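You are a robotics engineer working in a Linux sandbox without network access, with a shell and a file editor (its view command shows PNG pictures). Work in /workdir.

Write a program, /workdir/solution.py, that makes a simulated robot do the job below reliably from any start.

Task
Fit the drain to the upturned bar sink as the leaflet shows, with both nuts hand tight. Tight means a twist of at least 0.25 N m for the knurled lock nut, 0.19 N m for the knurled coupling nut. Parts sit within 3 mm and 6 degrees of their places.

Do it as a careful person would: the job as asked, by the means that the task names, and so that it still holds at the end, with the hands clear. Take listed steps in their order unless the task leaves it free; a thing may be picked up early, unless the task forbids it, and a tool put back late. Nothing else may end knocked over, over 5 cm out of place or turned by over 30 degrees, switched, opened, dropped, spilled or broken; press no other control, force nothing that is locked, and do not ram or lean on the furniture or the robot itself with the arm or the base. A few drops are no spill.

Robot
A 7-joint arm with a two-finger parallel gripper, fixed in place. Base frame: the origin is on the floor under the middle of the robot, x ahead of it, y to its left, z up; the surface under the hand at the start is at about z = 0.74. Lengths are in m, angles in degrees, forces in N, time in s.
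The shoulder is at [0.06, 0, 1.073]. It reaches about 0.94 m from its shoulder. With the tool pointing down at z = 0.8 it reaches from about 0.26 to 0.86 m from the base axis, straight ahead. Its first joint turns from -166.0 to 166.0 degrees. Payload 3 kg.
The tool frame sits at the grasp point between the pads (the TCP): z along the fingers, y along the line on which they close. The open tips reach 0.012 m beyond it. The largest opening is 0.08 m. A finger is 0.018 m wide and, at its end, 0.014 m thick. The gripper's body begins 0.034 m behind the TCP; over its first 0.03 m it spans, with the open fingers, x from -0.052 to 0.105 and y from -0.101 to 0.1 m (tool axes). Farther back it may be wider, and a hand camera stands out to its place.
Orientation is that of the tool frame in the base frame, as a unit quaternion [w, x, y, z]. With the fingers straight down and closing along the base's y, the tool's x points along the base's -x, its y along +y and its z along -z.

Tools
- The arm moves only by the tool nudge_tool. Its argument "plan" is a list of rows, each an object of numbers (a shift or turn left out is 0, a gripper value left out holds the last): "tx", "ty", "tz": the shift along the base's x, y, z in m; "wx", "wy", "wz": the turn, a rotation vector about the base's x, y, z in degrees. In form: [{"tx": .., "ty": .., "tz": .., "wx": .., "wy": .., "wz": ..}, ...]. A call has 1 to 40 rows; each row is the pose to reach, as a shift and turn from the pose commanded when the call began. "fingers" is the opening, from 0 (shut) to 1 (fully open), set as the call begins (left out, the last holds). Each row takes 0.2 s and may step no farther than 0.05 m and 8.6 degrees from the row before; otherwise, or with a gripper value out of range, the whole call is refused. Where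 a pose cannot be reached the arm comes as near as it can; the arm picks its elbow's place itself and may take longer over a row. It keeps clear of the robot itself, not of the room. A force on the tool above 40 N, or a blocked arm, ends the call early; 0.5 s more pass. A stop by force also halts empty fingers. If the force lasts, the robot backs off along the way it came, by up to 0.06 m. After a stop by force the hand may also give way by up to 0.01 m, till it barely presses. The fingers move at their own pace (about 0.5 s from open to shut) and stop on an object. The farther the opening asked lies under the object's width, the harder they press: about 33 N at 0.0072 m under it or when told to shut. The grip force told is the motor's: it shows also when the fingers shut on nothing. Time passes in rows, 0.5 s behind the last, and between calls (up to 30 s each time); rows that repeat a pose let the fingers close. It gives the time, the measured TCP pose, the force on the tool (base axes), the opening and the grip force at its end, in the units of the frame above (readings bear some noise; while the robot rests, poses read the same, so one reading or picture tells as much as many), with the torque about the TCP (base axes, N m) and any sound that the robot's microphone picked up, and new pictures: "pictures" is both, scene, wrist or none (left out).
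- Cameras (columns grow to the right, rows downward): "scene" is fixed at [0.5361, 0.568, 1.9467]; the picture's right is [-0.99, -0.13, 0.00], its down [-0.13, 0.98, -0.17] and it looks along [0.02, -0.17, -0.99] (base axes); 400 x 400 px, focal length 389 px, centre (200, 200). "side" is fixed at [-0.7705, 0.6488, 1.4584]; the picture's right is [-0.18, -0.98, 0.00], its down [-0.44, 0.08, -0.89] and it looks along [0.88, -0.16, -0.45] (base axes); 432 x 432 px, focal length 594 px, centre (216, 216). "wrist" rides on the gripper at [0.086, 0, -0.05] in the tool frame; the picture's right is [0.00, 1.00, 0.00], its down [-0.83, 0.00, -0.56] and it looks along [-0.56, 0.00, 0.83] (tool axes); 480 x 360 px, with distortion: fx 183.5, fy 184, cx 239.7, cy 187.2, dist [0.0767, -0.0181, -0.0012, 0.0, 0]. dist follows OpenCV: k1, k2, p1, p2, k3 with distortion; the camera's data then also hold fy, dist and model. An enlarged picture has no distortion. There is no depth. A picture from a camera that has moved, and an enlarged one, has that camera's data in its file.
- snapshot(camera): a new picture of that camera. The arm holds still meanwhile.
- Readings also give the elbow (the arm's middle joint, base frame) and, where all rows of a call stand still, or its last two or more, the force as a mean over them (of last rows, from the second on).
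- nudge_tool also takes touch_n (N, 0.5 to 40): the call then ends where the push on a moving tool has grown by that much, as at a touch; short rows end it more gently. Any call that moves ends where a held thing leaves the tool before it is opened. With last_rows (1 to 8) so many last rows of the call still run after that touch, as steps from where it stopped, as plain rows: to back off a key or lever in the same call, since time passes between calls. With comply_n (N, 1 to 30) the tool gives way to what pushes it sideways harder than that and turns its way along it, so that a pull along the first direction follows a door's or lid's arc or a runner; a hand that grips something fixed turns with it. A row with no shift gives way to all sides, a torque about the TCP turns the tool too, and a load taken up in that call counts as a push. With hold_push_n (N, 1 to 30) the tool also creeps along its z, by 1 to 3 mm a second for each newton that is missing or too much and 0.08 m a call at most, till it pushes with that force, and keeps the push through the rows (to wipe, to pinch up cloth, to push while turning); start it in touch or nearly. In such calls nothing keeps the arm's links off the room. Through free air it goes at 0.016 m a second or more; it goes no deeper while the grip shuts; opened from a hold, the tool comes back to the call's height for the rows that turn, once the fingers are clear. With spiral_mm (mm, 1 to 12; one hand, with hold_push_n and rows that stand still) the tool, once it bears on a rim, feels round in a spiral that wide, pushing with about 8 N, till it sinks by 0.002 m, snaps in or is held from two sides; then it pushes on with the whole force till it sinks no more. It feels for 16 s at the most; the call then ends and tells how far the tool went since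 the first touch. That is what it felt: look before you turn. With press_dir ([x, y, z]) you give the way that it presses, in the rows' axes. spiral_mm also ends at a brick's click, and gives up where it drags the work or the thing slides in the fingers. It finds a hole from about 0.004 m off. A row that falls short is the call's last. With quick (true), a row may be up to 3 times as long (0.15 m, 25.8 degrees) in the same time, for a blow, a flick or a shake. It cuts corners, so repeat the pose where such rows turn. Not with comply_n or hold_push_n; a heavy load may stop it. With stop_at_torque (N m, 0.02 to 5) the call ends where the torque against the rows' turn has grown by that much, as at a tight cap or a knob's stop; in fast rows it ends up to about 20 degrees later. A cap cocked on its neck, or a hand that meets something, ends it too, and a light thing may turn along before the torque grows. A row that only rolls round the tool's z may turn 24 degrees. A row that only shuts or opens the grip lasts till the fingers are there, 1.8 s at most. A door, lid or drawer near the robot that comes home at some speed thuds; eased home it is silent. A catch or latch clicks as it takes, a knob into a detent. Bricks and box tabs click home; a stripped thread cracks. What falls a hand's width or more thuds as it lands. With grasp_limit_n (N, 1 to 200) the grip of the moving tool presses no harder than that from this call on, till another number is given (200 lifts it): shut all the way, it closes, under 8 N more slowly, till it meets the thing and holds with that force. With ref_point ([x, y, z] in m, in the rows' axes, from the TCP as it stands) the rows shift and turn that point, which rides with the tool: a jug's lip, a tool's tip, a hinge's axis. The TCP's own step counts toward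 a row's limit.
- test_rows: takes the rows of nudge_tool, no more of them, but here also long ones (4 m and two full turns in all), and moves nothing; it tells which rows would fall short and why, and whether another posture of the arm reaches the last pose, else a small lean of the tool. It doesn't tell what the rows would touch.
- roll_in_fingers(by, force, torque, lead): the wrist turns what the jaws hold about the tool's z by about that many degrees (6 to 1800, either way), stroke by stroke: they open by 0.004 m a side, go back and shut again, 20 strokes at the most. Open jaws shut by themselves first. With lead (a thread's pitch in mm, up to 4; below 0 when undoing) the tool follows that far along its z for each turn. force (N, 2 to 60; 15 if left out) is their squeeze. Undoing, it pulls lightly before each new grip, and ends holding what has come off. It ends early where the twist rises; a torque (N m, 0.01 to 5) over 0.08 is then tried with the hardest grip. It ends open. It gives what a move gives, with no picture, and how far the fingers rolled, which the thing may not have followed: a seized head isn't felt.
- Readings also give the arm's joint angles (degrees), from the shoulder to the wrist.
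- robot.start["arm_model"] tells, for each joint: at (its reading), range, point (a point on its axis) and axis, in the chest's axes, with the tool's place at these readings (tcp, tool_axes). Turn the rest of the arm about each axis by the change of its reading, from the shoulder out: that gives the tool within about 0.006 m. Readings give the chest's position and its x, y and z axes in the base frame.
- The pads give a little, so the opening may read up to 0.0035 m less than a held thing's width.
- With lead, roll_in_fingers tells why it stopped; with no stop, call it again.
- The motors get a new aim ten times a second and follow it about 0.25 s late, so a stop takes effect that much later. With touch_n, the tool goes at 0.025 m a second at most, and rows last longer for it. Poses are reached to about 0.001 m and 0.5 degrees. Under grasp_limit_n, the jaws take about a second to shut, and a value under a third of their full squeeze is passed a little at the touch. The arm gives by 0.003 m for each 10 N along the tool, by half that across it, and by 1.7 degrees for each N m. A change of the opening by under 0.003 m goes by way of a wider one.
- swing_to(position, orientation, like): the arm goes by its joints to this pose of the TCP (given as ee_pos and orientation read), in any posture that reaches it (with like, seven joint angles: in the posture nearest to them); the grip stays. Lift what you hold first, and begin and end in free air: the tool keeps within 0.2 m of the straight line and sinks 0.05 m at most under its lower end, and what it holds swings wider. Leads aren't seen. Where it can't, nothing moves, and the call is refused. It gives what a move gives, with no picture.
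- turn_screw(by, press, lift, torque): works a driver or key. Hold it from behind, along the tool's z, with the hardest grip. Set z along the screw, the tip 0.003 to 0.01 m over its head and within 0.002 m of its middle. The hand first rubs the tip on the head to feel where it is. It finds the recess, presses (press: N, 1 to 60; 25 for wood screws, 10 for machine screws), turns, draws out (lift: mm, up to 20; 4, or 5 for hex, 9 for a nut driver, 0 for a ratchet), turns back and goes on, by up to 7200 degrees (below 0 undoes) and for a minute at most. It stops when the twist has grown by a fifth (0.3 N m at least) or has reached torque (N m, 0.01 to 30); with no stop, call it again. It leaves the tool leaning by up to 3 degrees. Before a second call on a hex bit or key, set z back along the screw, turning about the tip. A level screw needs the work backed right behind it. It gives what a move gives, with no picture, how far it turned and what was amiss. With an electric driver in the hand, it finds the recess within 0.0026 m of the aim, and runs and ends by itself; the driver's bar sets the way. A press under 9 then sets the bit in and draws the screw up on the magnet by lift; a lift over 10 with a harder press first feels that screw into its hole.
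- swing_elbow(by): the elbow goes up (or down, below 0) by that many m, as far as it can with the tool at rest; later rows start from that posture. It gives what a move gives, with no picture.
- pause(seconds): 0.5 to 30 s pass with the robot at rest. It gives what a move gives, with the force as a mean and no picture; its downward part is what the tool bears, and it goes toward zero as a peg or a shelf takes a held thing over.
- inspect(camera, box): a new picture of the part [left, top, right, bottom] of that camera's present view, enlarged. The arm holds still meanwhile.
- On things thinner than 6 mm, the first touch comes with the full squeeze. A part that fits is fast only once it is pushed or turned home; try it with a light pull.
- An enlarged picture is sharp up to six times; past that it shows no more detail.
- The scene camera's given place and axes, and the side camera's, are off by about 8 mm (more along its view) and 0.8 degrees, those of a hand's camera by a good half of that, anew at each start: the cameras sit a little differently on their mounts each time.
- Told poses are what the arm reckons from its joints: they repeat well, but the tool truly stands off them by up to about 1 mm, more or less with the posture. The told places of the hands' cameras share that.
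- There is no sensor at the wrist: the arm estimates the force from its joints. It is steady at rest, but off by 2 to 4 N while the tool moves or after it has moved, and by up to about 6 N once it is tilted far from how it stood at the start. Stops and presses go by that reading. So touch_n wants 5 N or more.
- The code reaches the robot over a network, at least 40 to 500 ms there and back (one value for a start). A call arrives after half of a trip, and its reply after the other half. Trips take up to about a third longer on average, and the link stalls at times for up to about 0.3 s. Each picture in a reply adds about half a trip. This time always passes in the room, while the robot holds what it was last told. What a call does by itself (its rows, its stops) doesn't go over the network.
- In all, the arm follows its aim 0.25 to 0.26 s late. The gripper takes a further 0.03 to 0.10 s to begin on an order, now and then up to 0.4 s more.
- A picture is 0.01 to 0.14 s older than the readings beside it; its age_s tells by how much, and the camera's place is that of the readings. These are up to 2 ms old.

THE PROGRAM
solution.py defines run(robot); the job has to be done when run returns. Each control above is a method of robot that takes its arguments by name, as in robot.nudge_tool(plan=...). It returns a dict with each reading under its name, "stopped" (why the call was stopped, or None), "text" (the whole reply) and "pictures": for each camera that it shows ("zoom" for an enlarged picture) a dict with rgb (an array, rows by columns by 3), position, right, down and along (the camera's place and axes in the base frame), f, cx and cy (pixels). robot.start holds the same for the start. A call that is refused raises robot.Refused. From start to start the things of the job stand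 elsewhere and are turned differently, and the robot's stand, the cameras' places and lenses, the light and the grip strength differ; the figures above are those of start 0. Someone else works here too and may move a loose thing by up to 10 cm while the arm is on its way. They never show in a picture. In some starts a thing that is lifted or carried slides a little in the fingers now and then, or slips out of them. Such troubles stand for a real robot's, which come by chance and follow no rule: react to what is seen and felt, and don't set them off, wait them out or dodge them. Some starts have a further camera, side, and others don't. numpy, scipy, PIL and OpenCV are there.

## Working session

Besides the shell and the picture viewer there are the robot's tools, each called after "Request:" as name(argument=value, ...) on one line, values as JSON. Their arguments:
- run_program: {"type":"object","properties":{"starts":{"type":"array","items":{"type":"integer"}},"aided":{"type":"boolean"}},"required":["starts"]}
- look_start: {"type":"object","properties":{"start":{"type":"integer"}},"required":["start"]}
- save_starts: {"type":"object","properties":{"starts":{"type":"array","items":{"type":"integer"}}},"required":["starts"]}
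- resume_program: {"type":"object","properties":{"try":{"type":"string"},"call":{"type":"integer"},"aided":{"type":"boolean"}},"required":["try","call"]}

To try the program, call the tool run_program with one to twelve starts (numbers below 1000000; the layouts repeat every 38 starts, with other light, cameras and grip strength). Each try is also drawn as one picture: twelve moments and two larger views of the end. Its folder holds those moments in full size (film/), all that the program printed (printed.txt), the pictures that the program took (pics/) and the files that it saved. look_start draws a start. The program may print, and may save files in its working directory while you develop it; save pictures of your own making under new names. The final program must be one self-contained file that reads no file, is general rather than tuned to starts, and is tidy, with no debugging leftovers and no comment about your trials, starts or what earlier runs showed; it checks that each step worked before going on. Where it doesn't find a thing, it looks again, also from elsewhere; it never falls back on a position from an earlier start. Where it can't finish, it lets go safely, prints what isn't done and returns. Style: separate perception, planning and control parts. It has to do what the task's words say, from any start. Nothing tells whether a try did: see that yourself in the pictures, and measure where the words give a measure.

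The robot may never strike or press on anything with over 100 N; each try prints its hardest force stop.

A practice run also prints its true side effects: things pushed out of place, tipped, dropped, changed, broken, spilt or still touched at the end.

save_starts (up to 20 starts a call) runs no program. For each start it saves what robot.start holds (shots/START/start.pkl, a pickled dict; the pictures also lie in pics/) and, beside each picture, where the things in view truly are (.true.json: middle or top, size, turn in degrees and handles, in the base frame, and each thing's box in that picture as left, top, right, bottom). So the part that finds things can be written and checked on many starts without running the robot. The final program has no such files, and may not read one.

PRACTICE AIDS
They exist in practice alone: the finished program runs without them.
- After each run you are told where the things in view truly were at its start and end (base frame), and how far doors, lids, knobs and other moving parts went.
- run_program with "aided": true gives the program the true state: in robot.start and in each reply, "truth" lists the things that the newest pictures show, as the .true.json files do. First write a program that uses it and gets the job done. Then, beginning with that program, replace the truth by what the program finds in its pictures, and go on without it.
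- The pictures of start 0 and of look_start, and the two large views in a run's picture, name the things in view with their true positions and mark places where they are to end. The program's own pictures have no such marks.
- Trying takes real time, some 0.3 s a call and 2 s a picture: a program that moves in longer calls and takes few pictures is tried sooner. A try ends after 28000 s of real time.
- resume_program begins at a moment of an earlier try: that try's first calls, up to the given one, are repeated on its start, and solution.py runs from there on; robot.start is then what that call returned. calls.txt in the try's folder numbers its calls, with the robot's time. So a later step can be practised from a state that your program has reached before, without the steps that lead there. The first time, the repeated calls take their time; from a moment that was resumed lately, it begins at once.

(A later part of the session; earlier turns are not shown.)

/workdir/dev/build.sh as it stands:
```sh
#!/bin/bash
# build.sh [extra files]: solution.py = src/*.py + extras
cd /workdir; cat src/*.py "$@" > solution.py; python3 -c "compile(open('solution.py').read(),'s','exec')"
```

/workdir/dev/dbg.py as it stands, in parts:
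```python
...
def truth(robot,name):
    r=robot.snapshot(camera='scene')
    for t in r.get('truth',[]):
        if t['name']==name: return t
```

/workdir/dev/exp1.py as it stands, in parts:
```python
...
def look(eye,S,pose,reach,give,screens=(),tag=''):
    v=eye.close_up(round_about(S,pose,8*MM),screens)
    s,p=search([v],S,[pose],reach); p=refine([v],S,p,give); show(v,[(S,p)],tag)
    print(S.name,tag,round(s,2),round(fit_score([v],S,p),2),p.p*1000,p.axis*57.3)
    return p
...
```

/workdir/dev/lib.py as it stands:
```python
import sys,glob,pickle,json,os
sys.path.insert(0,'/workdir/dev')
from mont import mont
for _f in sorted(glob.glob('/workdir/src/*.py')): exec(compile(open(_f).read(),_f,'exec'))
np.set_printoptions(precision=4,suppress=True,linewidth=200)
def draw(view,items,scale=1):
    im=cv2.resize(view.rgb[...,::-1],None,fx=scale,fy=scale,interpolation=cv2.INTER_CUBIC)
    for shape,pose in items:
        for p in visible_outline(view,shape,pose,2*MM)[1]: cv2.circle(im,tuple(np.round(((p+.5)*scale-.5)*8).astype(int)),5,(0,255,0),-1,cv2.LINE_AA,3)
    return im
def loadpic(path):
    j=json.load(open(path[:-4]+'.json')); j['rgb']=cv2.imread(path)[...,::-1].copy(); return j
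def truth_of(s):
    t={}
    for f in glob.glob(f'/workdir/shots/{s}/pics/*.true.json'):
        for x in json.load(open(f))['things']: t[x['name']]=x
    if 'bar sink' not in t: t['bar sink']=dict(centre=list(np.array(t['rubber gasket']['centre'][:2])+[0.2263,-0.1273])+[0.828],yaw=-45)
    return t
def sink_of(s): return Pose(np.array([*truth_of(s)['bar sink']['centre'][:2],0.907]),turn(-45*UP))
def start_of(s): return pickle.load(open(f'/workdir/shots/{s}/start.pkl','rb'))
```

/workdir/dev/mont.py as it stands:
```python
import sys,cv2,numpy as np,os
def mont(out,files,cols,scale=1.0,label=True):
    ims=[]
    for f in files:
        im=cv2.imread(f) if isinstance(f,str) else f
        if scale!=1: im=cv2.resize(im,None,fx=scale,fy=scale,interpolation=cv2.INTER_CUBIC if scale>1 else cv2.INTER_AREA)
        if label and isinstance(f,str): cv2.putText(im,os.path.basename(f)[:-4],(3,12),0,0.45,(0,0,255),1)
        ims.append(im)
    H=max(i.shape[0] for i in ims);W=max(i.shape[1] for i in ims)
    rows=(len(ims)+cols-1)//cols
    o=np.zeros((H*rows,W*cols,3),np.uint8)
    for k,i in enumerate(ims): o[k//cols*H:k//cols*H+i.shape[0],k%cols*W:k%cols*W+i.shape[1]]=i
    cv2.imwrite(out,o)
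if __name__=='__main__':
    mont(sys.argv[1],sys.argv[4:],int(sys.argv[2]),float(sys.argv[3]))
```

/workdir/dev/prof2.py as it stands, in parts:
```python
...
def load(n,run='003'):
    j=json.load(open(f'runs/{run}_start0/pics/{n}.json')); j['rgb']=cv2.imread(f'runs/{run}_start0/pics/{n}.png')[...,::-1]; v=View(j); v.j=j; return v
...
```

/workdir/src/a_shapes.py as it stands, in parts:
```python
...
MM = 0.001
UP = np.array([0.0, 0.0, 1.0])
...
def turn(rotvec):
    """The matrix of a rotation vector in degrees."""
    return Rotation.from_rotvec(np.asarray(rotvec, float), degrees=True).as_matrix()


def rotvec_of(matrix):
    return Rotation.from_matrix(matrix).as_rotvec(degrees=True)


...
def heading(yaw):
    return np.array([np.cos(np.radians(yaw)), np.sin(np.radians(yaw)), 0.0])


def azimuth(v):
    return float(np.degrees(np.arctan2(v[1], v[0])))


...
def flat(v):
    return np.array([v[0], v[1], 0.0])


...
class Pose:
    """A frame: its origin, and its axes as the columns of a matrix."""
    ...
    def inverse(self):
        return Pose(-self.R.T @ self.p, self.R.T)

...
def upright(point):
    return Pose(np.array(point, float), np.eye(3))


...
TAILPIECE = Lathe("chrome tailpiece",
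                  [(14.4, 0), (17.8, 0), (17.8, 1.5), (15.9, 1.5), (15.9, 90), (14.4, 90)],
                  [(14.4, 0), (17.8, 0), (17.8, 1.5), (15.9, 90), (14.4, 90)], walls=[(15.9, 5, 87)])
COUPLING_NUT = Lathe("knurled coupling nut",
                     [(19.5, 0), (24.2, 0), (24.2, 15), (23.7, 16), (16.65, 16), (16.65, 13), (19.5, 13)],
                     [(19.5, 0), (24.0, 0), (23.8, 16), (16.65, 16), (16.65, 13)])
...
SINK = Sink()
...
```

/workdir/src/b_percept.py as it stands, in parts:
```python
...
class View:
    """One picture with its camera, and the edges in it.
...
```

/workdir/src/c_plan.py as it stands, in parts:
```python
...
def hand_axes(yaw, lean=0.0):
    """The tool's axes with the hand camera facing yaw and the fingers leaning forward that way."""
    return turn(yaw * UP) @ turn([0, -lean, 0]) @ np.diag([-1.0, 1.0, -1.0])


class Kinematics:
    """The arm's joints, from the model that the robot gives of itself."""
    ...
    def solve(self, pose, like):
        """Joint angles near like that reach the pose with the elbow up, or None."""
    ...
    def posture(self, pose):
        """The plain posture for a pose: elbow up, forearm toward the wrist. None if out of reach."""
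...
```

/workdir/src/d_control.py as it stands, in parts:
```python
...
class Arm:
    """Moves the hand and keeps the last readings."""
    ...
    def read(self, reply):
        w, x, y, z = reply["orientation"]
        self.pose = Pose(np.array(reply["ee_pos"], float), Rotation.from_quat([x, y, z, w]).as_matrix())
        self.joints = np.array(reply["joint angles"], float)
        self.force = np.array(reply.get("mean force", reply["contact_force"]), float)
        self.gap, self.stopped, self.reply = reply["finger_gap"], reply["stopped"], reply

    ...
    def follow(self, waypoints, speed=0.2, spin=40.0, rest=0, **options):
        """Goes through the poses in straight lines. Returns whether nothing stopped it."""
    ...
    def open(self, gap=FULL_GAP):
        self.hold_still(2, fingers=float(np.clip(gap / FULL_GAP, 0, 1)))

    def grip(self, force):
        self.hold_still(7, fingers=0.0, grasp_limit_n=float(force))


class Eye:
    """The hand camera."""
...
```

```bash
cd /workdir; grep -v "^   \[" runs/013_start0/printed.txt | cut -c1-170 | head -70; sed -n 1,24p runs/013_start0/printed.txt | cut -c1-150; grep -n "roll_\|touch_n" runs/013_start0/printed.txt | cut -c1-260; tail -3 runs/013_start0/calls.txt;  python3 dev/mont.py dev/a.png 4 0.7 runs/013_start0/d00[2-7]*.png runs/013_start0/d02[6-9]*.png runs/013_start0/d03*.png runs/013_start0/d04*.png
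```

```text
rubber gasket hover 0.52 0.7 [237.47 618.47 759.11] [ 0.59  0.57 57.29]
rubber gasket wall 0.49 0.72 [237.73 618.29 758.95] [ 0.53  0.48 57.3 ]
rubber gasket held 0.42 0.67 [237.83 618.62 799.01] [-0.56  1.26 57.28]
held [ -0.44 -26.71   9.96] [ -0.56   1.14 -57.29]
rubber gasket over 0.44 0.66 [463.23 491.45 916.71] [-0.68  1.17 57.28]
held [ -0.67 -26.34   9.96] [ -0.41   1.15 -57.29]
sink again [-0.1  -0.2   0.42]
rubber gasket low 0.47 0.64 [463.54 490.51 909.19] [ 0.14 -0.27 57.3 ]
rubber gasket placed 0.39 0.46 [464.54 492.31 866.4 ] [-0.22  0.22 57.3 ]
{'name': 'rubber gasket', 'centre': [0.463, 0.491, 0.873], 'size': [0.058, 0.058, 0.004], 'yaw': -45.0, 'tilt': 14, 'foot_top_z': [0.863, 0.884]}
fibre friction ring hover 0.6 0.78 [173.73 710.32 758.39] [ 0.26  0.13 57.3 ]
fibre friction ring down 0.6 0.84 [173.83 710.52 758.8 ] [ 0.43  0.35 57.3 ]
rel [-0.46  0.1   4.1 ]
fibre friction ring held 0.57 0.81 [173.84 710.09 798.89] [ 0.22  0.78 57.29]
held [-0.03 -0.07  3.91] [ -0.67   0.91 -57.29]
fibre friction ring over 0.55 0.76 [464.01 491.   919.4 ] [-0.35  1.17 57.29]
held [-0.22 -0.5   4.  ] [ -0.54   0.97 -57.29]
sink again [ 0.01 -0.35  0.37]
fibre friction ring placed 0.6 0.77 [463.78 491.15 863.07] [-1.1  -0.83 57.28]
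{'name': 'fibre friction ring', 'centre': [0.463, 0.492, 0.863], 'size': [0.058, 0.058, 0.002], 'yaw': -44.0, 'tilt': 0, 'foot_top_z': [0.862, 0.864]}
pressure ring hover 0.53 0.68 [353.9  644.46 753.81] [ 0.18 -0.   57.3 ]
pressure ring down 0.46 0.61 [353.96 644.71 753.85] [-0.03 -0.14 57.3 ]
rel [0.04 0.42 9.05]
pressure ring held 0.43 0.66 [353.43 644.79 793.43] [ 0.12  0.02 57.3 ]
held [-0.03 -0.08  8.97] [ -0.05  -0.15 -57.3 ]
pressure ring over 0.45 0.59 [463.35 490.62 923.88] [ 0.69 -0.14 57.3 ]
held [ 0.19 -0.39  8.82] [ -0.54  -0.53 -57.3 ]
sink again [-0.11 -0.14  0.4 ]
pressure ring placed 0.62 0.77 [463.79 490.98 869.17] [-0.19 -0.19 57.3 ]
{'name': 'pressure ring', 'centre': [0.464, 0.492, 0.869], 'size': [0.058, 0.058, 0.009], 'yaw': -50.0, 'tilt': 0, 'foot_top_z': [0.864, 0.873]}
knurled lock nut hover 0.64 0.79 [317.27 771.68 756.24] [-0.11 -0.2  57.3 ]
knurled lock nut down 0.63 0.73 [317.14 771.41 756.27] [ 0.01 -0.17 57.3 ]
rel [ 1.91 -0.27  7.21]
knurled lock nut held 0.7 0.79 [317.05 770.75 795.77] [ 0.05 -0.25 57.3 ]
held [ 2.25 -0.25  7.65] [-10.08   0.03 -56.41]
knurled lock nut over 0.67 0.77 [463.62 491.13 925.96] [ 7.17  7.12 56.4 ]
held [ 2.3  -0.35  7.04] [-10.14   0.07 -56.39]
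sink again [-0.23 -0.25  0.56]
knurled lock nut placed 0.57 0.71 [462.95 490.23 887.9 ] [ 0.68  0.7  57.29]
{'name': 'knurled lock nut', 'centre': [0.463, 0.492, 0.886], 'size': [0.057, 0.057, 0.013], 'yaw': -98.0, 'tilt': 0, 'foot_top_z': [0.88, 0.893]}
knurled lock nut rolled 0.45 0.61 [463.59 491.49 881.21] [ 0.39  0.59 57.3 ]
{'name': 'knurled lock nut', 'centre': [0.463, 0.491, 0.88], 'size': [0.057, 0.057, 0.013], 'yaw': -31.0, 'tilt': 0, 'foot_top_z': [0.874, 0.887]}
flanged washer hover 0.5 0.74 [613.68 299.94 757.99] [-0.1   0.76 57.29]
flanged washer down 0.44 0.65 [614.24 300.54 757.76] [ 0.64  0.75 57.29]
rel [-0.78  0.24 12.94]
flanged washer held 0.51 0.68 [613.97 299.92 799.09] [ 1.01  1.21 57.28]
held [-0.59 -0.44 11.52] [ -1.78   0.07 -57.27]
flanged washer over 0.54 0.71 [463.59 491.37 920.44] [ 1.39  1.29 57.27]
held [-0.7  -0.31 11.66] [ -1.8   -0.03 -57.27]
sink again [-0.12 -0.14  0.41]
flanged washer placed 0.59 0.76 [463.13 490.42 908.81] [ 0.06  0.04 57.3 ]
{'name': 'flanged washer', 'centre': [0.463, 0.491, 0.908], 'size': [0.036, 0.036, 0.018], 'yaw': -150.0, 'tilt': 0, 'foot_top_z': [0.899, 0.917]}
chrome tailpiece hover 0.53 0.63 [523.6  302.1  794.24] [ 0.23 -0.14 57.3 ]
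chrome tailpiece down 0.51 0.58 [523.9  302.47 794.1 ] [-0.03 -0.02 57.3 ]
rel [ 0.62 -1.47 29.07]
chrome tailpiece held 0.44 0.67 [523.71 298.66 825.41] [-0.44  1.49 57.28]
held [ 0.55 -0.65 28.92] [ -0.26   0.2  -57.3 ]
chrome tailpiece over 0.47 0.66 [462.96 490.63 966.96] [ 0.41  0.3  57.3 ]
held [ 0.95 -0.18 28.45] [ -0.27  -0.35 -57.3 ]
sink again [-0.09 -0.32 -0.03]
chrome tailpiece placed 0.59 0.69 [463.01 490.34 954.29] [ 0.06 -0.   57.3 ]
{'name': 'chrome tailpiece', 'centre': [0.463, 0.491, 0.954], 'size': [0.036, 0.036, 0.09], 'yaw': -40.0, 'tilt': 0, 'foot_top_z': [0.909, 0.999]}
knurled coupling nut hover 0.53 0.73 [768.4  353.03 757.19] [ 0.49  0.19 57.3 ]
knurled coupling nut down 0.6 0.84 [769.16 353.02 757.12] [ 0.13  0.02 57.3 ]
rel [1.61 0.36 7.42]
knurled coupling nut held 0.62 0.78 [768.58 352.63 798.26] [ 0.02 -0.   57.3 ]
held [ 1.65 -0.31  6.85] [-14.86   0.3  -55.34]
knurled coupling nut over 0.72 0.83 [ 463.62  490.91 1013.4 ] [10.3  10.72 55.34]
held [ 1.75 -0.35  7.1 ] [-14.87   0.25 -55.34]
sink again [ 0.02 -0.11  0.25]
   [4] nudge n15 {'fingers': 1.0} p[236.8 619.  798.6] F[0.6 0.4 0.8] Mz0.15 g80.0/0.0 j3 4 
rubber gasket hover 0.52 0.7 [237.47 618.47 759.11] [ 0.59  0.57 57.29]
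   [6] nudge n8 {'fingers': 0.138} p[218.6 637.2 775.4] F[-0.1  0.6  0.3] Mz0.04 g11.0/0.0 j3 4 
   [7] nudge n3  p[218.8 637.3 774.5] F[0.1 0.7 0.1] Mz0.01 g11.0/0.0 j3 4 
rubber gasket wall 0.49 0.72 [237.73 618.29 758.95] [ 0.53  0.48 57.3 ]
   [10] nudge n9 {'touch_n': 5} p[218.7 637.2 769.1] F[0.  0.3 1.8] Mz0.05 g11.0/0.0 j3 4 stopped in row 9: the force on the tool changed by as much a
   [11] nudge n3  p[218.8 637.3 769.1] F[0.1 0.4 1.4] Mz0.05 g11.0/0.1 j3 4 
   [13] nudge n7 {'fingers': 0.0, 'grasp_limit_n': 15.0} p[218.9 637.3 769.1] F[0.3 0.2 0.8] Mz0.07 g5.8/16.8 j3 4 
   [14] nudge n3  p[218.9 637.3 769.1] F[0.2 0.1 0.8] Mz0.09 g5.8/17.3 j3 4 
   [16] nudge n8  p[218.6 637.2 808.9] F[ 1.1  0.2 -0.6] Mz-0.03 g5.8/16.7 j3 5 
rubber gasket held 0.42 0.67 [237.83 618.62 799.01] [-0.56  1.26 57.28]
held [ -0.44 -26.71   9.96] [ -0.56   1.14 -57.29]
   [20] nudge n15  p[444.1 509.6 926.8] F[-0.   0.2 -0.4] Mz0.23 g5.8/16.9 j3 -1 
   [21] nudge n3  p[444.1 509.6 926.6] F[0.3 0.2 0.1] Mz0.17 g5.8/16.7 j3 -0 
rubber gasket over 0.44 0.66 [463.23 491.45 916.71] [-0.68  1.17 57.28]
held [ -0.67 -26.34   9.96] [ -0.41   1.15 -57.29]
sink again [-0.1  -0.2   0.42]
   [23] nudge n3  p[444.4 509.1 927.4] F[-0.7  1.2  0.8] Mz0.08 g5.8/16.8 j3 -0 
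   [24] nudge n3  p[444.5 508.7 927.7] F[-0.2  1.   1.1] Mz-0.01 g5.8/17.2 j3 0 
   [25] nudge n4 {'touch_n': 6} p[444.7 508.7 919.9] F[ 0.  -0.1  1.3] Mz0.03 g5.8/17.0 j3 0 
rubber gasket low 0.47 0.64 [463.54 490.51 909.19] [ 0.14 -0.27 57.3 ]
   [27] nudge n2 {'fingers': 0.2} p[444.7 508.7 920.1] F[0.1 0.1 0.9] Mz0.01 g16.3/0.1 j3 0 
   [28] nudge n2  p[444.4 508.7 935. ] F[ 0.1 -0.1 -0.3] Mz0.0 g16.3/0.0 j3 0 
   [30] nudge n6 {'fingers': 1.0} p[463.5 491.  936.9] F[-0.7  2.2  1. ] Mz-0.09 g80.0/0.0 j3 -1 
6:   [10] nudge n9 {'touch_n': 5} p[218.7 637.2 769.1] F[0.  0.3 1.8] Mz0.05 g11.0/0.0 j3 4 stopped in row 9: the force on the tool changed by as much as was asked; the commanded pose now lies on the row's line, as far along as the tool got
20:   [25] nudge n4 {'touch_n': 6} p[444.7 508.7 919.9] F[ 0.  -0.1  1.3] Mz0.03 g5.8/17.0 j3 0 
47:   [59] nudge n15 {'touch_n': 6} p[463.3 490.7 876.4] F[1.3 0.8 1.6] Mz0.15 g57.4/9.5 j3 1 
72:   [91] nudge n16 {'touch_n': 6} p[463.5 491.4 878.4] F[0.3 0.5 1.5] Mz0.0 g57.1/22.4 j3 0 
99:   [124] nudge n14 {'touch_n': 6} p[463.5 491.7 894.9] F[-0.4  0.3  1.1] Mz0.08 g56.2/23.4 j3 0 stopped in row 12: the force on the tool changed by as much as was asked; the commanded pose now lies on the row's line, as far along as the tool got
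105:   [193] roll_ n0 {'by': 1800, 'force': 15, 'torque': 0.4, 'lead': 2.2} p[463.3 491.6 887. ] F[ 0.3  0.6 -0.2] Mz0.12 g71.8/0.1 j3 -16 fingers rolled: 1020.0 | strokes: 7
127:   [221] nudge n10 {'touch_n': 6} p[462.6 490.3 922.3] F[0.  0.4 0.4] Mz-0.06 g34.2/13.7 j3 -6 stopped in row 9: the force on the tool changed by as much as was asked; the commanded pose now lies on the row's line, as far along as the tool got
155:   [254] nudge n11 {'touch_n': 6} p[463.5 491.2 982.2] F[ 0.4 -0.5  4.2] Mz0.0 g31.7/22.7 j3 -6 
184:   [293] nudge n27 {'touch_n': 6} p[463.1 491.1 971.7] F[-0.2  0.9  0.7] Mz0.35 g46.7/20.0 j3 -0 
168 295.9 s inspect
169 296.0 s snapshot
170 298.6 s nudge_tool
```

View /workdir/dev/a.png

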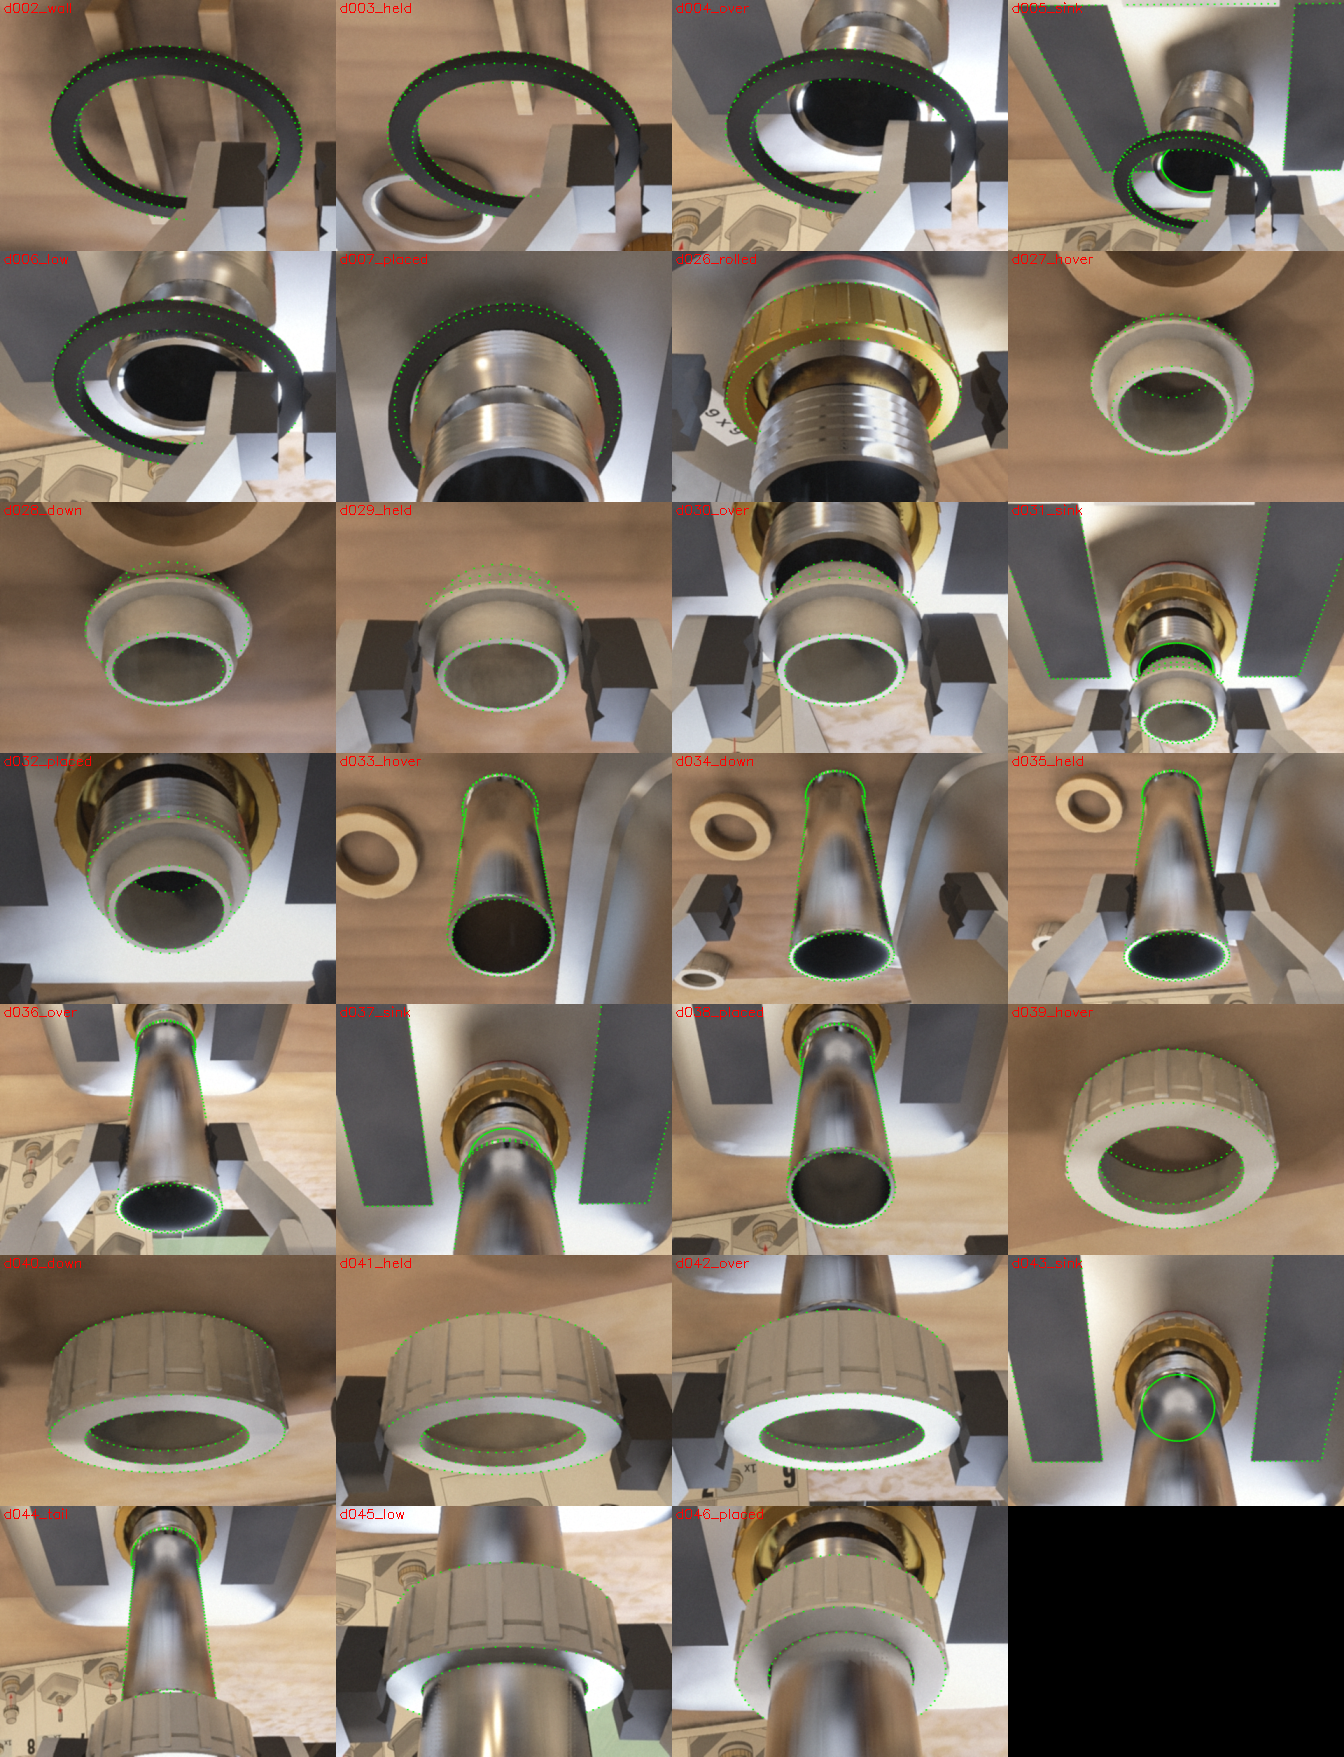

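```bash
cd /workdir; cat > dev/t4.py <<'EOF'
exec(open('/workdir/dev/lib.py').read())
np.set_printoptions(precision=0)
st=start_of(0); K=Kinematics(st); print(st['arm_model'])
for s in (0,1,3,11,18,36,22):
    sk=sink_of(s); K=Kinematics(start_of(s)); az=azimuth(sk.p-K.shoulder)
    print('layout',s,'r',np.linalg.norm(flat(sk.p-K.shoulder)).round(3),'az',round(az))
    for sgn in (1,-1):
        q=None; out=[]
        for off in range(60,140,10),range(60,-11,-10):
            q=None
            for o in off:
                pose=Pose(sk.p,hand_axes(az+sgn*o+180,-78))
                if q is None:
                    # continuation from vertical
                    for j7 in (0,):
                        q=K.posture(Pose(sk.p+0.1*UP,hand_axes(az+sgn*o+180,0)))
                        for l in range(-10,-79,-17):
                            if q is not None: q=K.solve(Pose(sk.p,hand_axes(az+sgn*o+180,l)),q)
                else: q=K.solve(pose,q)
                if q is None: break
                out.append((sgn*o,q))
        for o,q in sorted(out,key=lambda x:x[0])[::2]: print('  ',o,q)
EOF
python3 dev/t4.py 2>&1 | head -120
```

```text
{'at': [66.92, -5.14, 0.21, 110.62, 0.0, 74.54, 67.15], 'range': [[-164.0, 164.0], [-99.0, 99.0], [-164.0, 164.0], [6.0, 174.0], [-164.0, 164.0], [-33.0, 179.0], [-209.0, 119.0]], 'point': [[0.06, 0.0, 0.0], [0.06, 0.0, 0.0], [0.0489, -0.0261, 0.3147], [0.0808, 0.0497, 0.3221], [0.2332, 0.4109, 0.2992], [0.2332, 0.4109, 0.2992], [0.2675, 0.492, 0.1922]], 'axis': [[0.0, 0.0, 1.0], [-0.9199, 0.3921, 0.0], [-0.0351, -0.0825, 0.996], [-0.9214, 0.3887, -0.0003], [0.3747, 0.8879, -0.2668], [-0.9214, 0.3887, -0.0003], [0.0002, -0.0003, -1.0]], 'slides': [False, False, False, False, False, False, False], 'tcp': [0.2675, 0.4919, 0.0922], 'tool_axes':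 [[-1.0, 0.0004, -0.0002], [0.0004, 1.0, -0.0003], [0.0002, -0.0003, -1.0]]}
layout 0 r 0.635 az 51
   20 [ 45.  23.   1. 128. 148.  53.  15.]
   40 [ 39.  26.   1. 124. 120.  61.  26.]
   60 [ 34.  32.   1. 115.  95.  71.  34.]
   70 [ 34.  36.   0. 108.  85.  78.  37.]
   90 [33. 45. -0. 91. 69. 93. 41.]
   110 [ 33.  58.   0.  67.  56. 111.  44.]
   -120 [ 67.  68.  -1.  49. -52. 122. -47.]
   -100 [ 69.  51.  -0.  80. -62. 102. -43.]
   -80 [ 68.  40.   0. 100. -76.  86. -39.]
   -60 [ 67.  32.  -2. 115. -95.  71. -34.]
   -50 [  65.   29.   -1.  120. -107.   66.  -30.]
   -30 [  59.   24.   -1.  127. -133.   56.  -21.]
layout 1 r 0.692 az 54
   20 [ 50.  30.   0. 117. 147.  48.  18.]
   40 [ 44.  33.   1. 112. 118.  57.  30.]
   60 [ 39.  39.   2. 103.  94.  70.  39.]
   70 [39. 43.  0. 95. 85. 78. 42.]
   90 [37. 55. -0. 75. 70. 95. 48.]
   -100 [ 71.  63.  -0.  59. -64. 105. -51.]
   -80 [ 71.  48.   0.  86. -77.  86. -45.]
   -60 [ 70.  39.  -2. 103. -94.  70. -39.]
   -50 [  67.   36.   -1.  108. -106.   63.  -35.]
   -30 [  62.   31.   -1.  115. -132.   52.  -25.]
layout 3 r 0.482 az 47
   20 [ 36.   6.   1. 157. 148.  63.   9.]
   40 [ 29.  10.   1. 151. 118.  68.  17.]
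   60 [ 25.  16.  -1. 142.  93.  76.  23.]
   70 [ 24.  19.  -0. 136.  82.  80.  25.]
   90 [ 24.  27.   0. 123.  64.  91.  27.]
   110 [ 26.  35.   0. 109.  50. 102.  28.]
   130 [ 30.  42.   1.  94.  36. 114.  25.]
   -130 [ 63.  42.  -1.  94. -36. 114. -25.]
   -110 [ 67.  35.  -0. 109. -50. 102. -28.]
   -90 [ 69.  27.  -0. 123. -64.  91. -27.]
   -70 [ 69.  19.   0. 136. -82.  80. -25.]
   -60 [ 68.  16.   1. 142. -93.  76. -23.]
   -40 [  64.   10.   -1.  151. -118.   68.  -17.]
   -20 [  57.    6.   -1.  157. -148.   63.   -9.]
layout 11 r 0.509 az 64
   20 [ 54.   9.   1. 152. 148.  62.  10.]
   40 [ 47.  13.   1. 147. 119.  67.  18.]
   60 [ 44.  19.  -0. 137.  94.  75.  24.]
   70 [ 42.  22.  -0. 132.  83.  80.  27.]
   90 [ 42.  30.   0. 118.  65.  91.  29.]
   110 [ 44.  38.   0. 103.  51. 103.  30.]
   130 [ 47.  46.   1.  87.  38. 116.  27.]
   -130 [ 80.  46.  -1.  87. -38. 116. -27.]
   -110 [ 84.  38.  -0. 103. -51. 103. -30.]
   -90 [ 85.  30.  -0. 118. -65.  91. -29.]
   -70 [ 85.  22.   0. 132. -83.  80. -27.]
   -60 [ 84.  19.   0. 137. -94.  75. -24.]
   -40 [  80.   13.   -1.  147. -119.   67.  -18.]
   -20 [  73.    9.   -1.  152. -148.   62.  -10.]
layout 18 r 0.496 az 58
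   20 [ 48.   8.   1. 154. 148.  62.  10.]
   40 [ 41.  12.   1. 149. 118.  68.  18.]
   60 [ 38.  17.  -0. 140.  94.  76.  24.]
   70 [ 36.  21.  -0. 134.  83.  80.  26.]
   90 [ 36.  28.   0. 121.  65.  91.  28.]
   110 [ 38.  36.   0. 106.  50. 103.  29.]
   130 [ 42.  44.   1.  91.  37. 115.  26.]
   -130 [ 74.  44.  -1.  91. -37. 115. -26.]
   -110 [ 78.  36.  -0. 106. -50. 103. -29.]
   -90 [ 80.  28.  -0. 121. -65.  91. -28.]
   -70 [ 80.  21.   0. 134. -83.  80. -26.]
   -60 [ 79.  17.   1. 140. -94.  76. -24.]
   -40 [  75.   12.   -1.  149. -118.   68.  -18.]
   -20 [  68.    8.   -1.  154. -148.   62.  -10.]
layout 36 r 0.584 az 41
   20 [ 34.  17.   1. 138. 149.  56.  13.]
   40 [ 28.  21.   1. 134. 120.  63.  23.]
   60 [ 24.  26.   1. 124.  95.  73.  30.]
   70 [ 23.  30.  -0. 118.  85.  79.  32.]
   90 [ 22.  38.  -0. 103.  67.  92.  36.]
   110 [ 23.  49.   0.  84.  54. 107.  37.]
   130 [ 26.  62.   1.  60.  43. 125.  37.]
   -130 [ 57.  62.  -1.  60. -43. 125. -37.]
   -110 [ 60.  49.  -0.  84. -54. 107. -37.]
   -90 [ 61.  38.   0. 103. -67.  92. -36.]
   -70 [ 60.  30.   0. 118. -85.  79. -32.]
   -60 [ 59.  26.  -1. 124. -95.  73. -30.]
   -40 [  55.   21.   -1.  134. -120.   63.  -23.]
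   -20 [  48.   17.   -1.  138. -149.   56.  -13.]
layout 22 r 0.686 az 50
   20 [ 45.  29.   0. 118. 147.  49.  17.]
   40 [ 40.  32.   1. 114. 119.  58.  30.]
   60 [ 34.  38.   2. 104.  94.  70.  39.]
   70 [34. 42.  0. 97. 85. 78. 42.]
   90 [33. 54. -0. 77. 70. 95. 47.]
   110 [ 33.  76.   1.  36.  61. 117.  57.]
   -110 [ 67.  76.  -1.  36. -61. 117. -57.]
   -90 [ 67.  54.   0.  77. -70.  95. -47.]
   -70 [ 66.  42.  -0.  97. -85.  78. -42.]
   -60 [ 66.  38.  -2. 104. -94.  70. -39.]
   -40 [  60.   32.   -1.  114. -119.   58.  -30.]
   -20 [  55.   29.   -0.  118. -147.   49.  -17.]
```

```bash
cd /workdir; cat > dev/exp6.py <<'EOF'
def run(robot):
    print(robot.start.keys())
    if 'arm_model' not in robot.start:
        s0=_pk.load(open('/workdir/shots/0/start.pkl','rb'))
        for k in ('arm_model',): robot.start[k]=s0[k]
        robot.start['pictures']=s0['pictures']
    arm=Arm(robot); eye=Eye(robot,arm)
    eye.mount=Pose(np.array([-1.57,4.05,0.8])*MM,turn([0.35,0.03,0.52]))
    sink=Pose(np.array([463.3,491,907.0])*MM,turn(-45.2*UP))
    az=azimuth(sink.p-arm.kinematics.shoulder)
    S=COUPLING_NUT; nut=upright(sink.p+0.008*UP); tail=upright(sink.p+0.047*UP)
    def at(off,back=0.003,up=0.003,lean=-79): return Pose(nut.p-back*heading(az+off)+up*UP,hand_axes(az+off+180,lean))
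    o=-60
    arm.follow([Pose(flat(at(o,0.09).p)+1.06*UP,hand_axes(az+60)),Pose(flat(at(o,0.09).p)+1.06*UP,at(o,lean=0).R),Pose(flat(at(o,0.09).p)+1.0*UP,at(o).R),at(o,0.06)],rest=2,fingers=64/80); print(arm.joints)
    arm.follow([at(o)],0.04,rest=2,touch_n=8)
    for k in range(28):
        arm.follow([at(a) for a in np.linspace(o,-25,8)],rest=3,spin=50,fingers=60/80); 
        if k%3==0:
            p=look(eye,S,nut,[2*MM,2*MM,3*MM],(3,3,3,6,6,0),[(SINK,sink),(TAILPIECE,tail)],tag='nut'); print(truth(robot,S.name)); print(arm.joints)
            nut.p[2]=p.p[2]
            arm.follow([at(-25,up=0.005),at(-25)],rest=1)
        arm.grip(15); m0=arm.reply['moment'][2]
        nut.p[2]-=0.00043
        arm.follow([at(a) for a in np.linspace(-25,-95,15)[1:]],spin=30,rest=2); o=-95
        print('stroke',k,'dMz',round(arm.reply['moment'][2]-m0,2),'lag',rotvec_of(arm.aim.R@arm.pose.R.T))
        arm.open(0.06)
        nut.p[2]=max(nut.p[2],0.905)
    arm.follow([at(-95,0.08)],0.05)
EOF
dev/build.sh dev/dbg.py dev/exp1.py dev/exp6.py
```

```text
(no output)
```

Request:
resume_program(try="runs/013_start0", call=170, aided=true)

```text
start 0: the program crashed; ended at 299 s after 0 calls; force stops 0; side effects: none; picture: runs/014_start0/film.png
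truly, at the start (base frame, m): rubber gasket middle [0.237, 0.619, 0.759], turned -45.0 degrees; fibre friction ring middle [0.173, 0.711, 0.758], turned -45.0 degrees; pressure ring middle [0.354, 0.645, 0.753], turned -140.0 degrees; flanged washer middle [0.612, 0.3, 0.758], turned -147.0 degrees; chrome tailpiece middle [0.523, 0.303, 0.794], turned -41.0 degrees; knurled lock nut middle [0.317, 0.772, 0.755], turned -99.0 degrees; knurled coupling nut middle [0.768, 0.354, 0.757], turned -105.0 degrees; bar sink middle [0.463, 0.491, 0.828], turned -45.0 degrees
truly, at the end (base frame, m): rubber gasket middle [0.464, 0.492, 0.861], turned -44.0 degrees; fibre friction ring middle [0.464, 0.492, 0.863], turned -44.0 degrees; pressure ring middle [0.464, 0.491, 0.869], turned -49.0 degrees; flanged washer middle [0.463, 0.492, 0.908], turned -150.0 degrees; chrome tailpiece middle [0.463, 0.492, 0.954], turned -40.0 degrees; knurled lock nut middle [0.463, 0.491, 0.88], turned -31.0 degrees; knurled coupling nut middle [0.463, 0.491, 0.915], turned -86.0 degrees; bar sink middle [0.463, 0.491, 0.828], turned -45.0 degrees; drain job board middle [0.456, 0.484, 0.749], turned -45.0 degrees
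dict_keys(['stopped', 'text', 't', 'ee_pos', 'orientation', 'contact_force', 'mean force', 'moment', 'finger_gap', 'gripper_force', 'joint angles', 'elbow', "joints allow a turn about the tool's z of", 'chest position', 'chest axes', 'truth', 'pictures', 'arm_model'])
Traceback (most recent call last):
  File "solution.py", line 763, in run
    arm=Arm(robot); eye=Eye(robot,arm)
                        ~~~^^^^^^^^^^^
  File "solution.py", line 670, in __init__
    self.lens = View(robot.start["pictures"]["wrist"])
                     ~~~~~~~~~~~~~~~~~~~~~~~^^^^^^^^^
KeyError: 'wrist'
```

```bash
cd /workdir; python3 - <<'EOF'
s=open('src/d_control.py').read()
s=s.replace('''View(robot.start["pictures"]["wrist"])
        self.told_on_tool = arm.kinematics.tool.inverse() @ self.lens.told''','''View(robot.snapshot(camera="wrist")["pictures"]["wrist"])
        self.told_on_tool = arm.pose.inverse() @ self.lens.told''')
open('src/d_control.py','w').write(s)
EOF
dev/build.sh dev/dbg.py dev/exp1.py dev/exp6.py
```

```text
(no output)
```

Request:
resume_program(try="runs/013_start0", call=170, aided=true)

```text
start 0: the program crashed; ended at 321 s after 11 calls; force stops 0; side effects: none; picture: runs/015_start0/film.png
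truly, at the start (base frame, m): rubber gasket middle [0.237, 0.619, 0.759], turned -45.0 degrees; fibre friction ring middle [0.173, 0.711, 0.758], turned -45.0 degrees; pressure ring middle [0.354, 0.645, 0.753], turned -140.0 degrees; flanged washer middle [0.612, 0.3, 0.758], turned -147.0 degrees; chrome tailpiece middle [0.523, 0.303, 0.794], turned -41.0 degrees; knurled lock nut middle [0.317, 0.772, 0.755], turned -99.0 degrees; knurled coupling nut middle [0.768, 0.354, 0.757], turned -105.0 degrees; bar sink middle [0.463, 0.491, 0.828], turned -45.0 degrees
truly, at the end (base frame, m): rubber gasket middle [0.464, 0.492, 0.861], turned -44.0 degrees; fibre friction ring middle [0.464, 0.492, 0.863], turned -44.0 degrees; pressure ring middle [0.464, 0.491, 0.869], turned -49.0 degrees; chrome tailpiece middle [0.463, 0.492, 0.954], turned -40.0 degrees; knurled lock nut middle [0.463, 0.491, 0.88], turned -31.0 degrees; knurled coupling nut middle [0.463, 0.491, 0.915], turned -155.0 degrees; bar sink middle [0.463, 0.491, 0.828], turned -45.0 degrees; drain job board middle [0.456, 0.484, 0.749], turned -45.0 degrees; leg job board middle [0.495, 0.587, 0.496], turned -45.0 degrees
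, 'mean force', 'moment', 'finger_gap', 'gripper_force', 'joint angles', 'elbow', "joints allow a turn about the tool's z of", 'chest position', 'chest axes', 'truth', 'pictures', 'arm_model'])
   [306] nudge n32 {'fingers': 0.8} p[404.3 501.  917.6] F[-0.   2.5  1.8] Mz0.1 g63.8/0.0 j3 5 
[ 68.6  29.8   4.6 117.3 -91.8  78.3 -33.6]
   [309] nudge n10 {'touch_n': 8} p[461.1 491.9 917.7] F[-1.2  2.4  1.1] Mz0.09 g63.8/0.1 j3 2 
   [312] nudge n11 {'fingers': 0.75} p[461.2 489.8 917.3] F[-0.8  0.9 -0.5] Mz0.35 g59.8/0.1 j3 -2 
knurled coupling nut nut 0.43 0.7 [463.06 490.46 915.83] [ 1.74 -1.06 57.26]
{'name': 'knurled coupling nut', 'centre': [0.463, 0.491, 0.915], 'size': [0.048, 0.048, 0.016], 'yaw': -86.0, 'tilt': 0, 'foot_top_z': [0.907, 0.923]}
[  60.    22.4   -2.4  128.6 -140.5   55.1  -17.4]
   [313] nudge n3  p[460.9 489.9 918.7] F[-0.5  1.  -0.7] Mz0.36 g59.8/0.0 j3 -2 
   [316] nudge n7 {'fingers': 0.0, 'grasp_limit_n': 15.0} p[460.8 489.9 918.6] F[-0.4  1.  -0.7] Mz0.31 g47.0/13.3 j3 -2 
   [320] nudge n16  p[461.6 493.1 918.2] F[2.2 0.1 3.3] Mz-0.02 g47.0/12.6 j3 4 
stroke 0 dMz -0.33 lag [ 0.21 -0.22  0.15]
   [321] nudge n2 {'fingers': 0.75} p[461.6 493.1 918.2] F[0.6 0.6 3. ] Mz0.03 g60.0/0.0 j3 4 
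Traceback (most recent call last):
  File "solution.py", line 773, in run
    arm.follow([at(a) for a in np.linspace(o,-25,8)],rest=3,spin=50,fingers=60/80);
    ~~~~~~~~~~^^^^^^^^^^^^^^^^^^^^^^^^^^^^^^^^^^^^^^^^^^^^^^^^^^^^^^^^^^^^^^^^^^^^
  File "solution.py", line 629, in follow
    if not self.nudge(rows + rows[-1:] * (0 if path else rest), **options):
           ~~~~~~~~~~^^^^^^^^^^^^^^^^^^^^^^^^^^^^^^^^^^^^^^^^^^^^^^^^^^^^^
  File "solution.py", line 612, in nudge
    reply = self.call("nudge_tool", plan=[dict(zip(names, map(float, row))) for row in rows], **options)
  File "solution.py", line 704, in _traced
    r=_call(self,tool,**a)
  File "solution.py", line 605, in call
    self.read(getattr(self.robot, tool)(**arguments))
              ~~~~~~~~~~~~~~~~~~~~~~~~~^^^^^^^^^^^^^
Refused: row 4 steps farther than a row can; nothing moved
```

```bash
cd /workdir; sed -i 's/spin=50/spin=42/; s/np.linspace(o,-25,8)/np.linspace(o,-25,10)[1:]/; s/np.linspace(-25,-95,15)/np.linspace(-25,-95,13)/' dev/exp6.py; dev/build.sh dev/dbg.py dev/exp1.py dev/exp6.py
```

```text
(no output)
```

Request:
resume_program(try="runs/013_start0", call=170, aided=true)

```text
start 0: the program ran to its end; ended at 617 s after 146 calls; force stops 0; side effects: none; picture: runs/016_start0/film.png
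truly, at the start (base frame, m): rubber gasket middle [0.237, 0.619, 0.759], turned -45.0 degrees; fibre friction ring middle [0.173, 0.711, 0.758], turned -45.0 degrees; pressure ring middle [0.354, 0.645, 0.753], turned -140.0 degrees; flanged washer middle [0.612, 0.3, 0.758], turned -147.0 degrees; chrome tailpiece middle [0.523, 0.303, 0.794], turned -41.0 degrees; knurled lock nut middle [0.317, 0.772, 0.755], turned -99.0 degrees; knurled coupling nut middle [0.768, 0.354, 0.757], turned -105.0 degrees; bar sink middle [0.463, 0.491, 0.828], turned -45.0 degrees
truly, at the end (base frame, m): rubber gasket middle [0.457, 0.497, 0.861], turned -53.0 degrees; fibre friction ring middle [0.456, 0.497, 0.863], turned -53.0 degrees; pressure ring middle [0.456, 0.496, 0.869], turned -57.0 degrees; chrome tailpiece middle [0.456, 0.496, 0.954], turned -47.0 degrees; knurled lock nut middle [0.456, 0.497, 0.88], turned -40.0 degrees; knurled coupling nut middle [0.456, 0.497, 0.907], turned 86.0 degrees; bar sink middle [0.456, 0.497, 0.828], turned -54.0 degrees; drain job board middle [0.456, 0.484, 0.749], turned -45.0 degrees; leg job board middle [0.495, 0.587, 0.496], turned -45.0 degrees
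2 
knurled coupling nut nut 0.28 0.59 [459.94 490.94 906.43] [ 3.47  1.54 57.17]
{'name': 'knurled coupling nut', 'centre': [0.46, 0.492, 0.907], 'size': [0.048, 0.048, 0.016], 'yaw': 91.0, 'tilt': 0, 'foot_top_z': [0.899, 0.915]}
[  79.1   25.4  -21.6  127.2 -138.5   50.7  -11.5]
   [573] nudge n3  p[461.2 490.6 910.3] F[ 0.6  2.1 -0.3] Mz0.3 g60.2/0.0 j3 -22 
   [575] nudge n7 {'fingers': 0.0, 'grasp_limit_n': 15.0} p[460.6 491.2 910.5] F[0.4 3.8 1.3] Mz0.27 g47.4/12.4 j3 -22 
   [579] nudge n14  p[461.5 490.9 909. ] F[ 1.2 -2.4  3. ] Mz0.31 g46.2/15.7 j3 -14 
stroke 24 dMz 0.04 lag [ 0.04 -0.25  0.34]
   [580] nudge n2 {'fingers': 0.75} p[461.8 493.6 909.3] F[ 1.1 -0.2  2.5] Mz0.27 g60.2/0.0 j3 -14 
   [583] nudge n12 {'fingers': 0.75} p[460.9 489.9 909.7] F[-0.6  1.4 -0.2] Mz0.17 g60.2/0.0 j3 -23 
   [586] nudge n7 {'fingers': 0.0, 'grasp_limit_n': 15.0} p[460.  491.1 909.9] F[-1.2  2.8 -0.6] Mz0.13 g47.4/13.1 j3 -23 
   [589] nudge n14  p[462.9 489.4 908.7] F[ 1.8 -5.1  4.4] Mz0.04 g46.2/12.2 j3 -15 
stroke 25 dMz -0.09 lag [ 0.11 -0.    0.02]
   [591] nudge n2 {'fingers': 0.75} p[462.9 489.4 908.7] F[1.2 2.4 2.9] Mz-0.19 g60.2/0.0 j3 -15 
   [594] nudge n12 {'fingers': 0.75} p[460.1 491.3 909. ] F[-0.1  5.8 -0.3] Mz0.1 g60.8/1.4 j3 -23 
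   [597] nudge n7 {'fingers': 0.0, 'grasp_limit_n': 15.0} p[458.4 493.2 909. ] F[-2.4  9.1 -0.1] Mz0.33 g47.5/12.5 j3 -23 
   [600] nudge n14  p[463.2 489.1 909. ] F[ 0.5 -6.7  4.6] Mz0.33 g46.1/16.6 j3 -15 
stroke 26 dMz 0.0 lag [ 0.17 -0.03 -0.06]
   [602] nudge n2 {'fingers': 0.75} p[463.1 489.  908.9] F[0.8 1.5 2.7] Mz-0.04 g60.2/0.0 j3 -15 
   [605] nudge n12 {'fingers': 0.75} p[460.4 491.3 908.6] F[1.  4.6 1.1] Mz0.41 g60.6/1.8 j3 -23 
knurled coupling nut nut 0.13 0.18 [462.61 493.22 903.54] [-0.7  -0.83 57.29]
{'name': 'knurled coupling nut', 'centre': [0.456, 0.496, 0.907], 'size': [0.048, 0.048, 0.016], 'yaw': 87.0, 'tilt': 0, 'foot_top_z': [0.899, 0.915]}
[  80.3   25.8  -22.7  127.2 -138.8   50.6  -10.9]
   [606] nudge n3  p[460.5 491.3 908.2] F[-0.4  3.4  2.2] Mz0.51 g60.6/1.6 j3 -23 
   [609] nudge n7 {'fingers': 0.0, 'grasp_limit_n': 15.0} p[458.4 493.6 907.6] F[-2.2  7.9  2.2] Mz0.38 g47.7/12.8 j3 -22 
   [612] nudge n14  p[462.8 489.6 907.2] F[-0.4 -8.   6.2] Mz0.43 g46.2/14.9 j3 -15 
stroke 27 dMz 0.05 lag [ 0.   -0.21 -0.17]
   [614] nudge n2 {'fingers': 0.75} p[462.7 489.6 907.2] F[1.3 1.1 3. ] Mz0.1 g60.2/0.2 j3 -15 
   [617] nudge n8  p[406.6 547.  908.7] F[2.2 1.8 3.3] Mz-0.03 g60.2/0.0 j3 -12
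```

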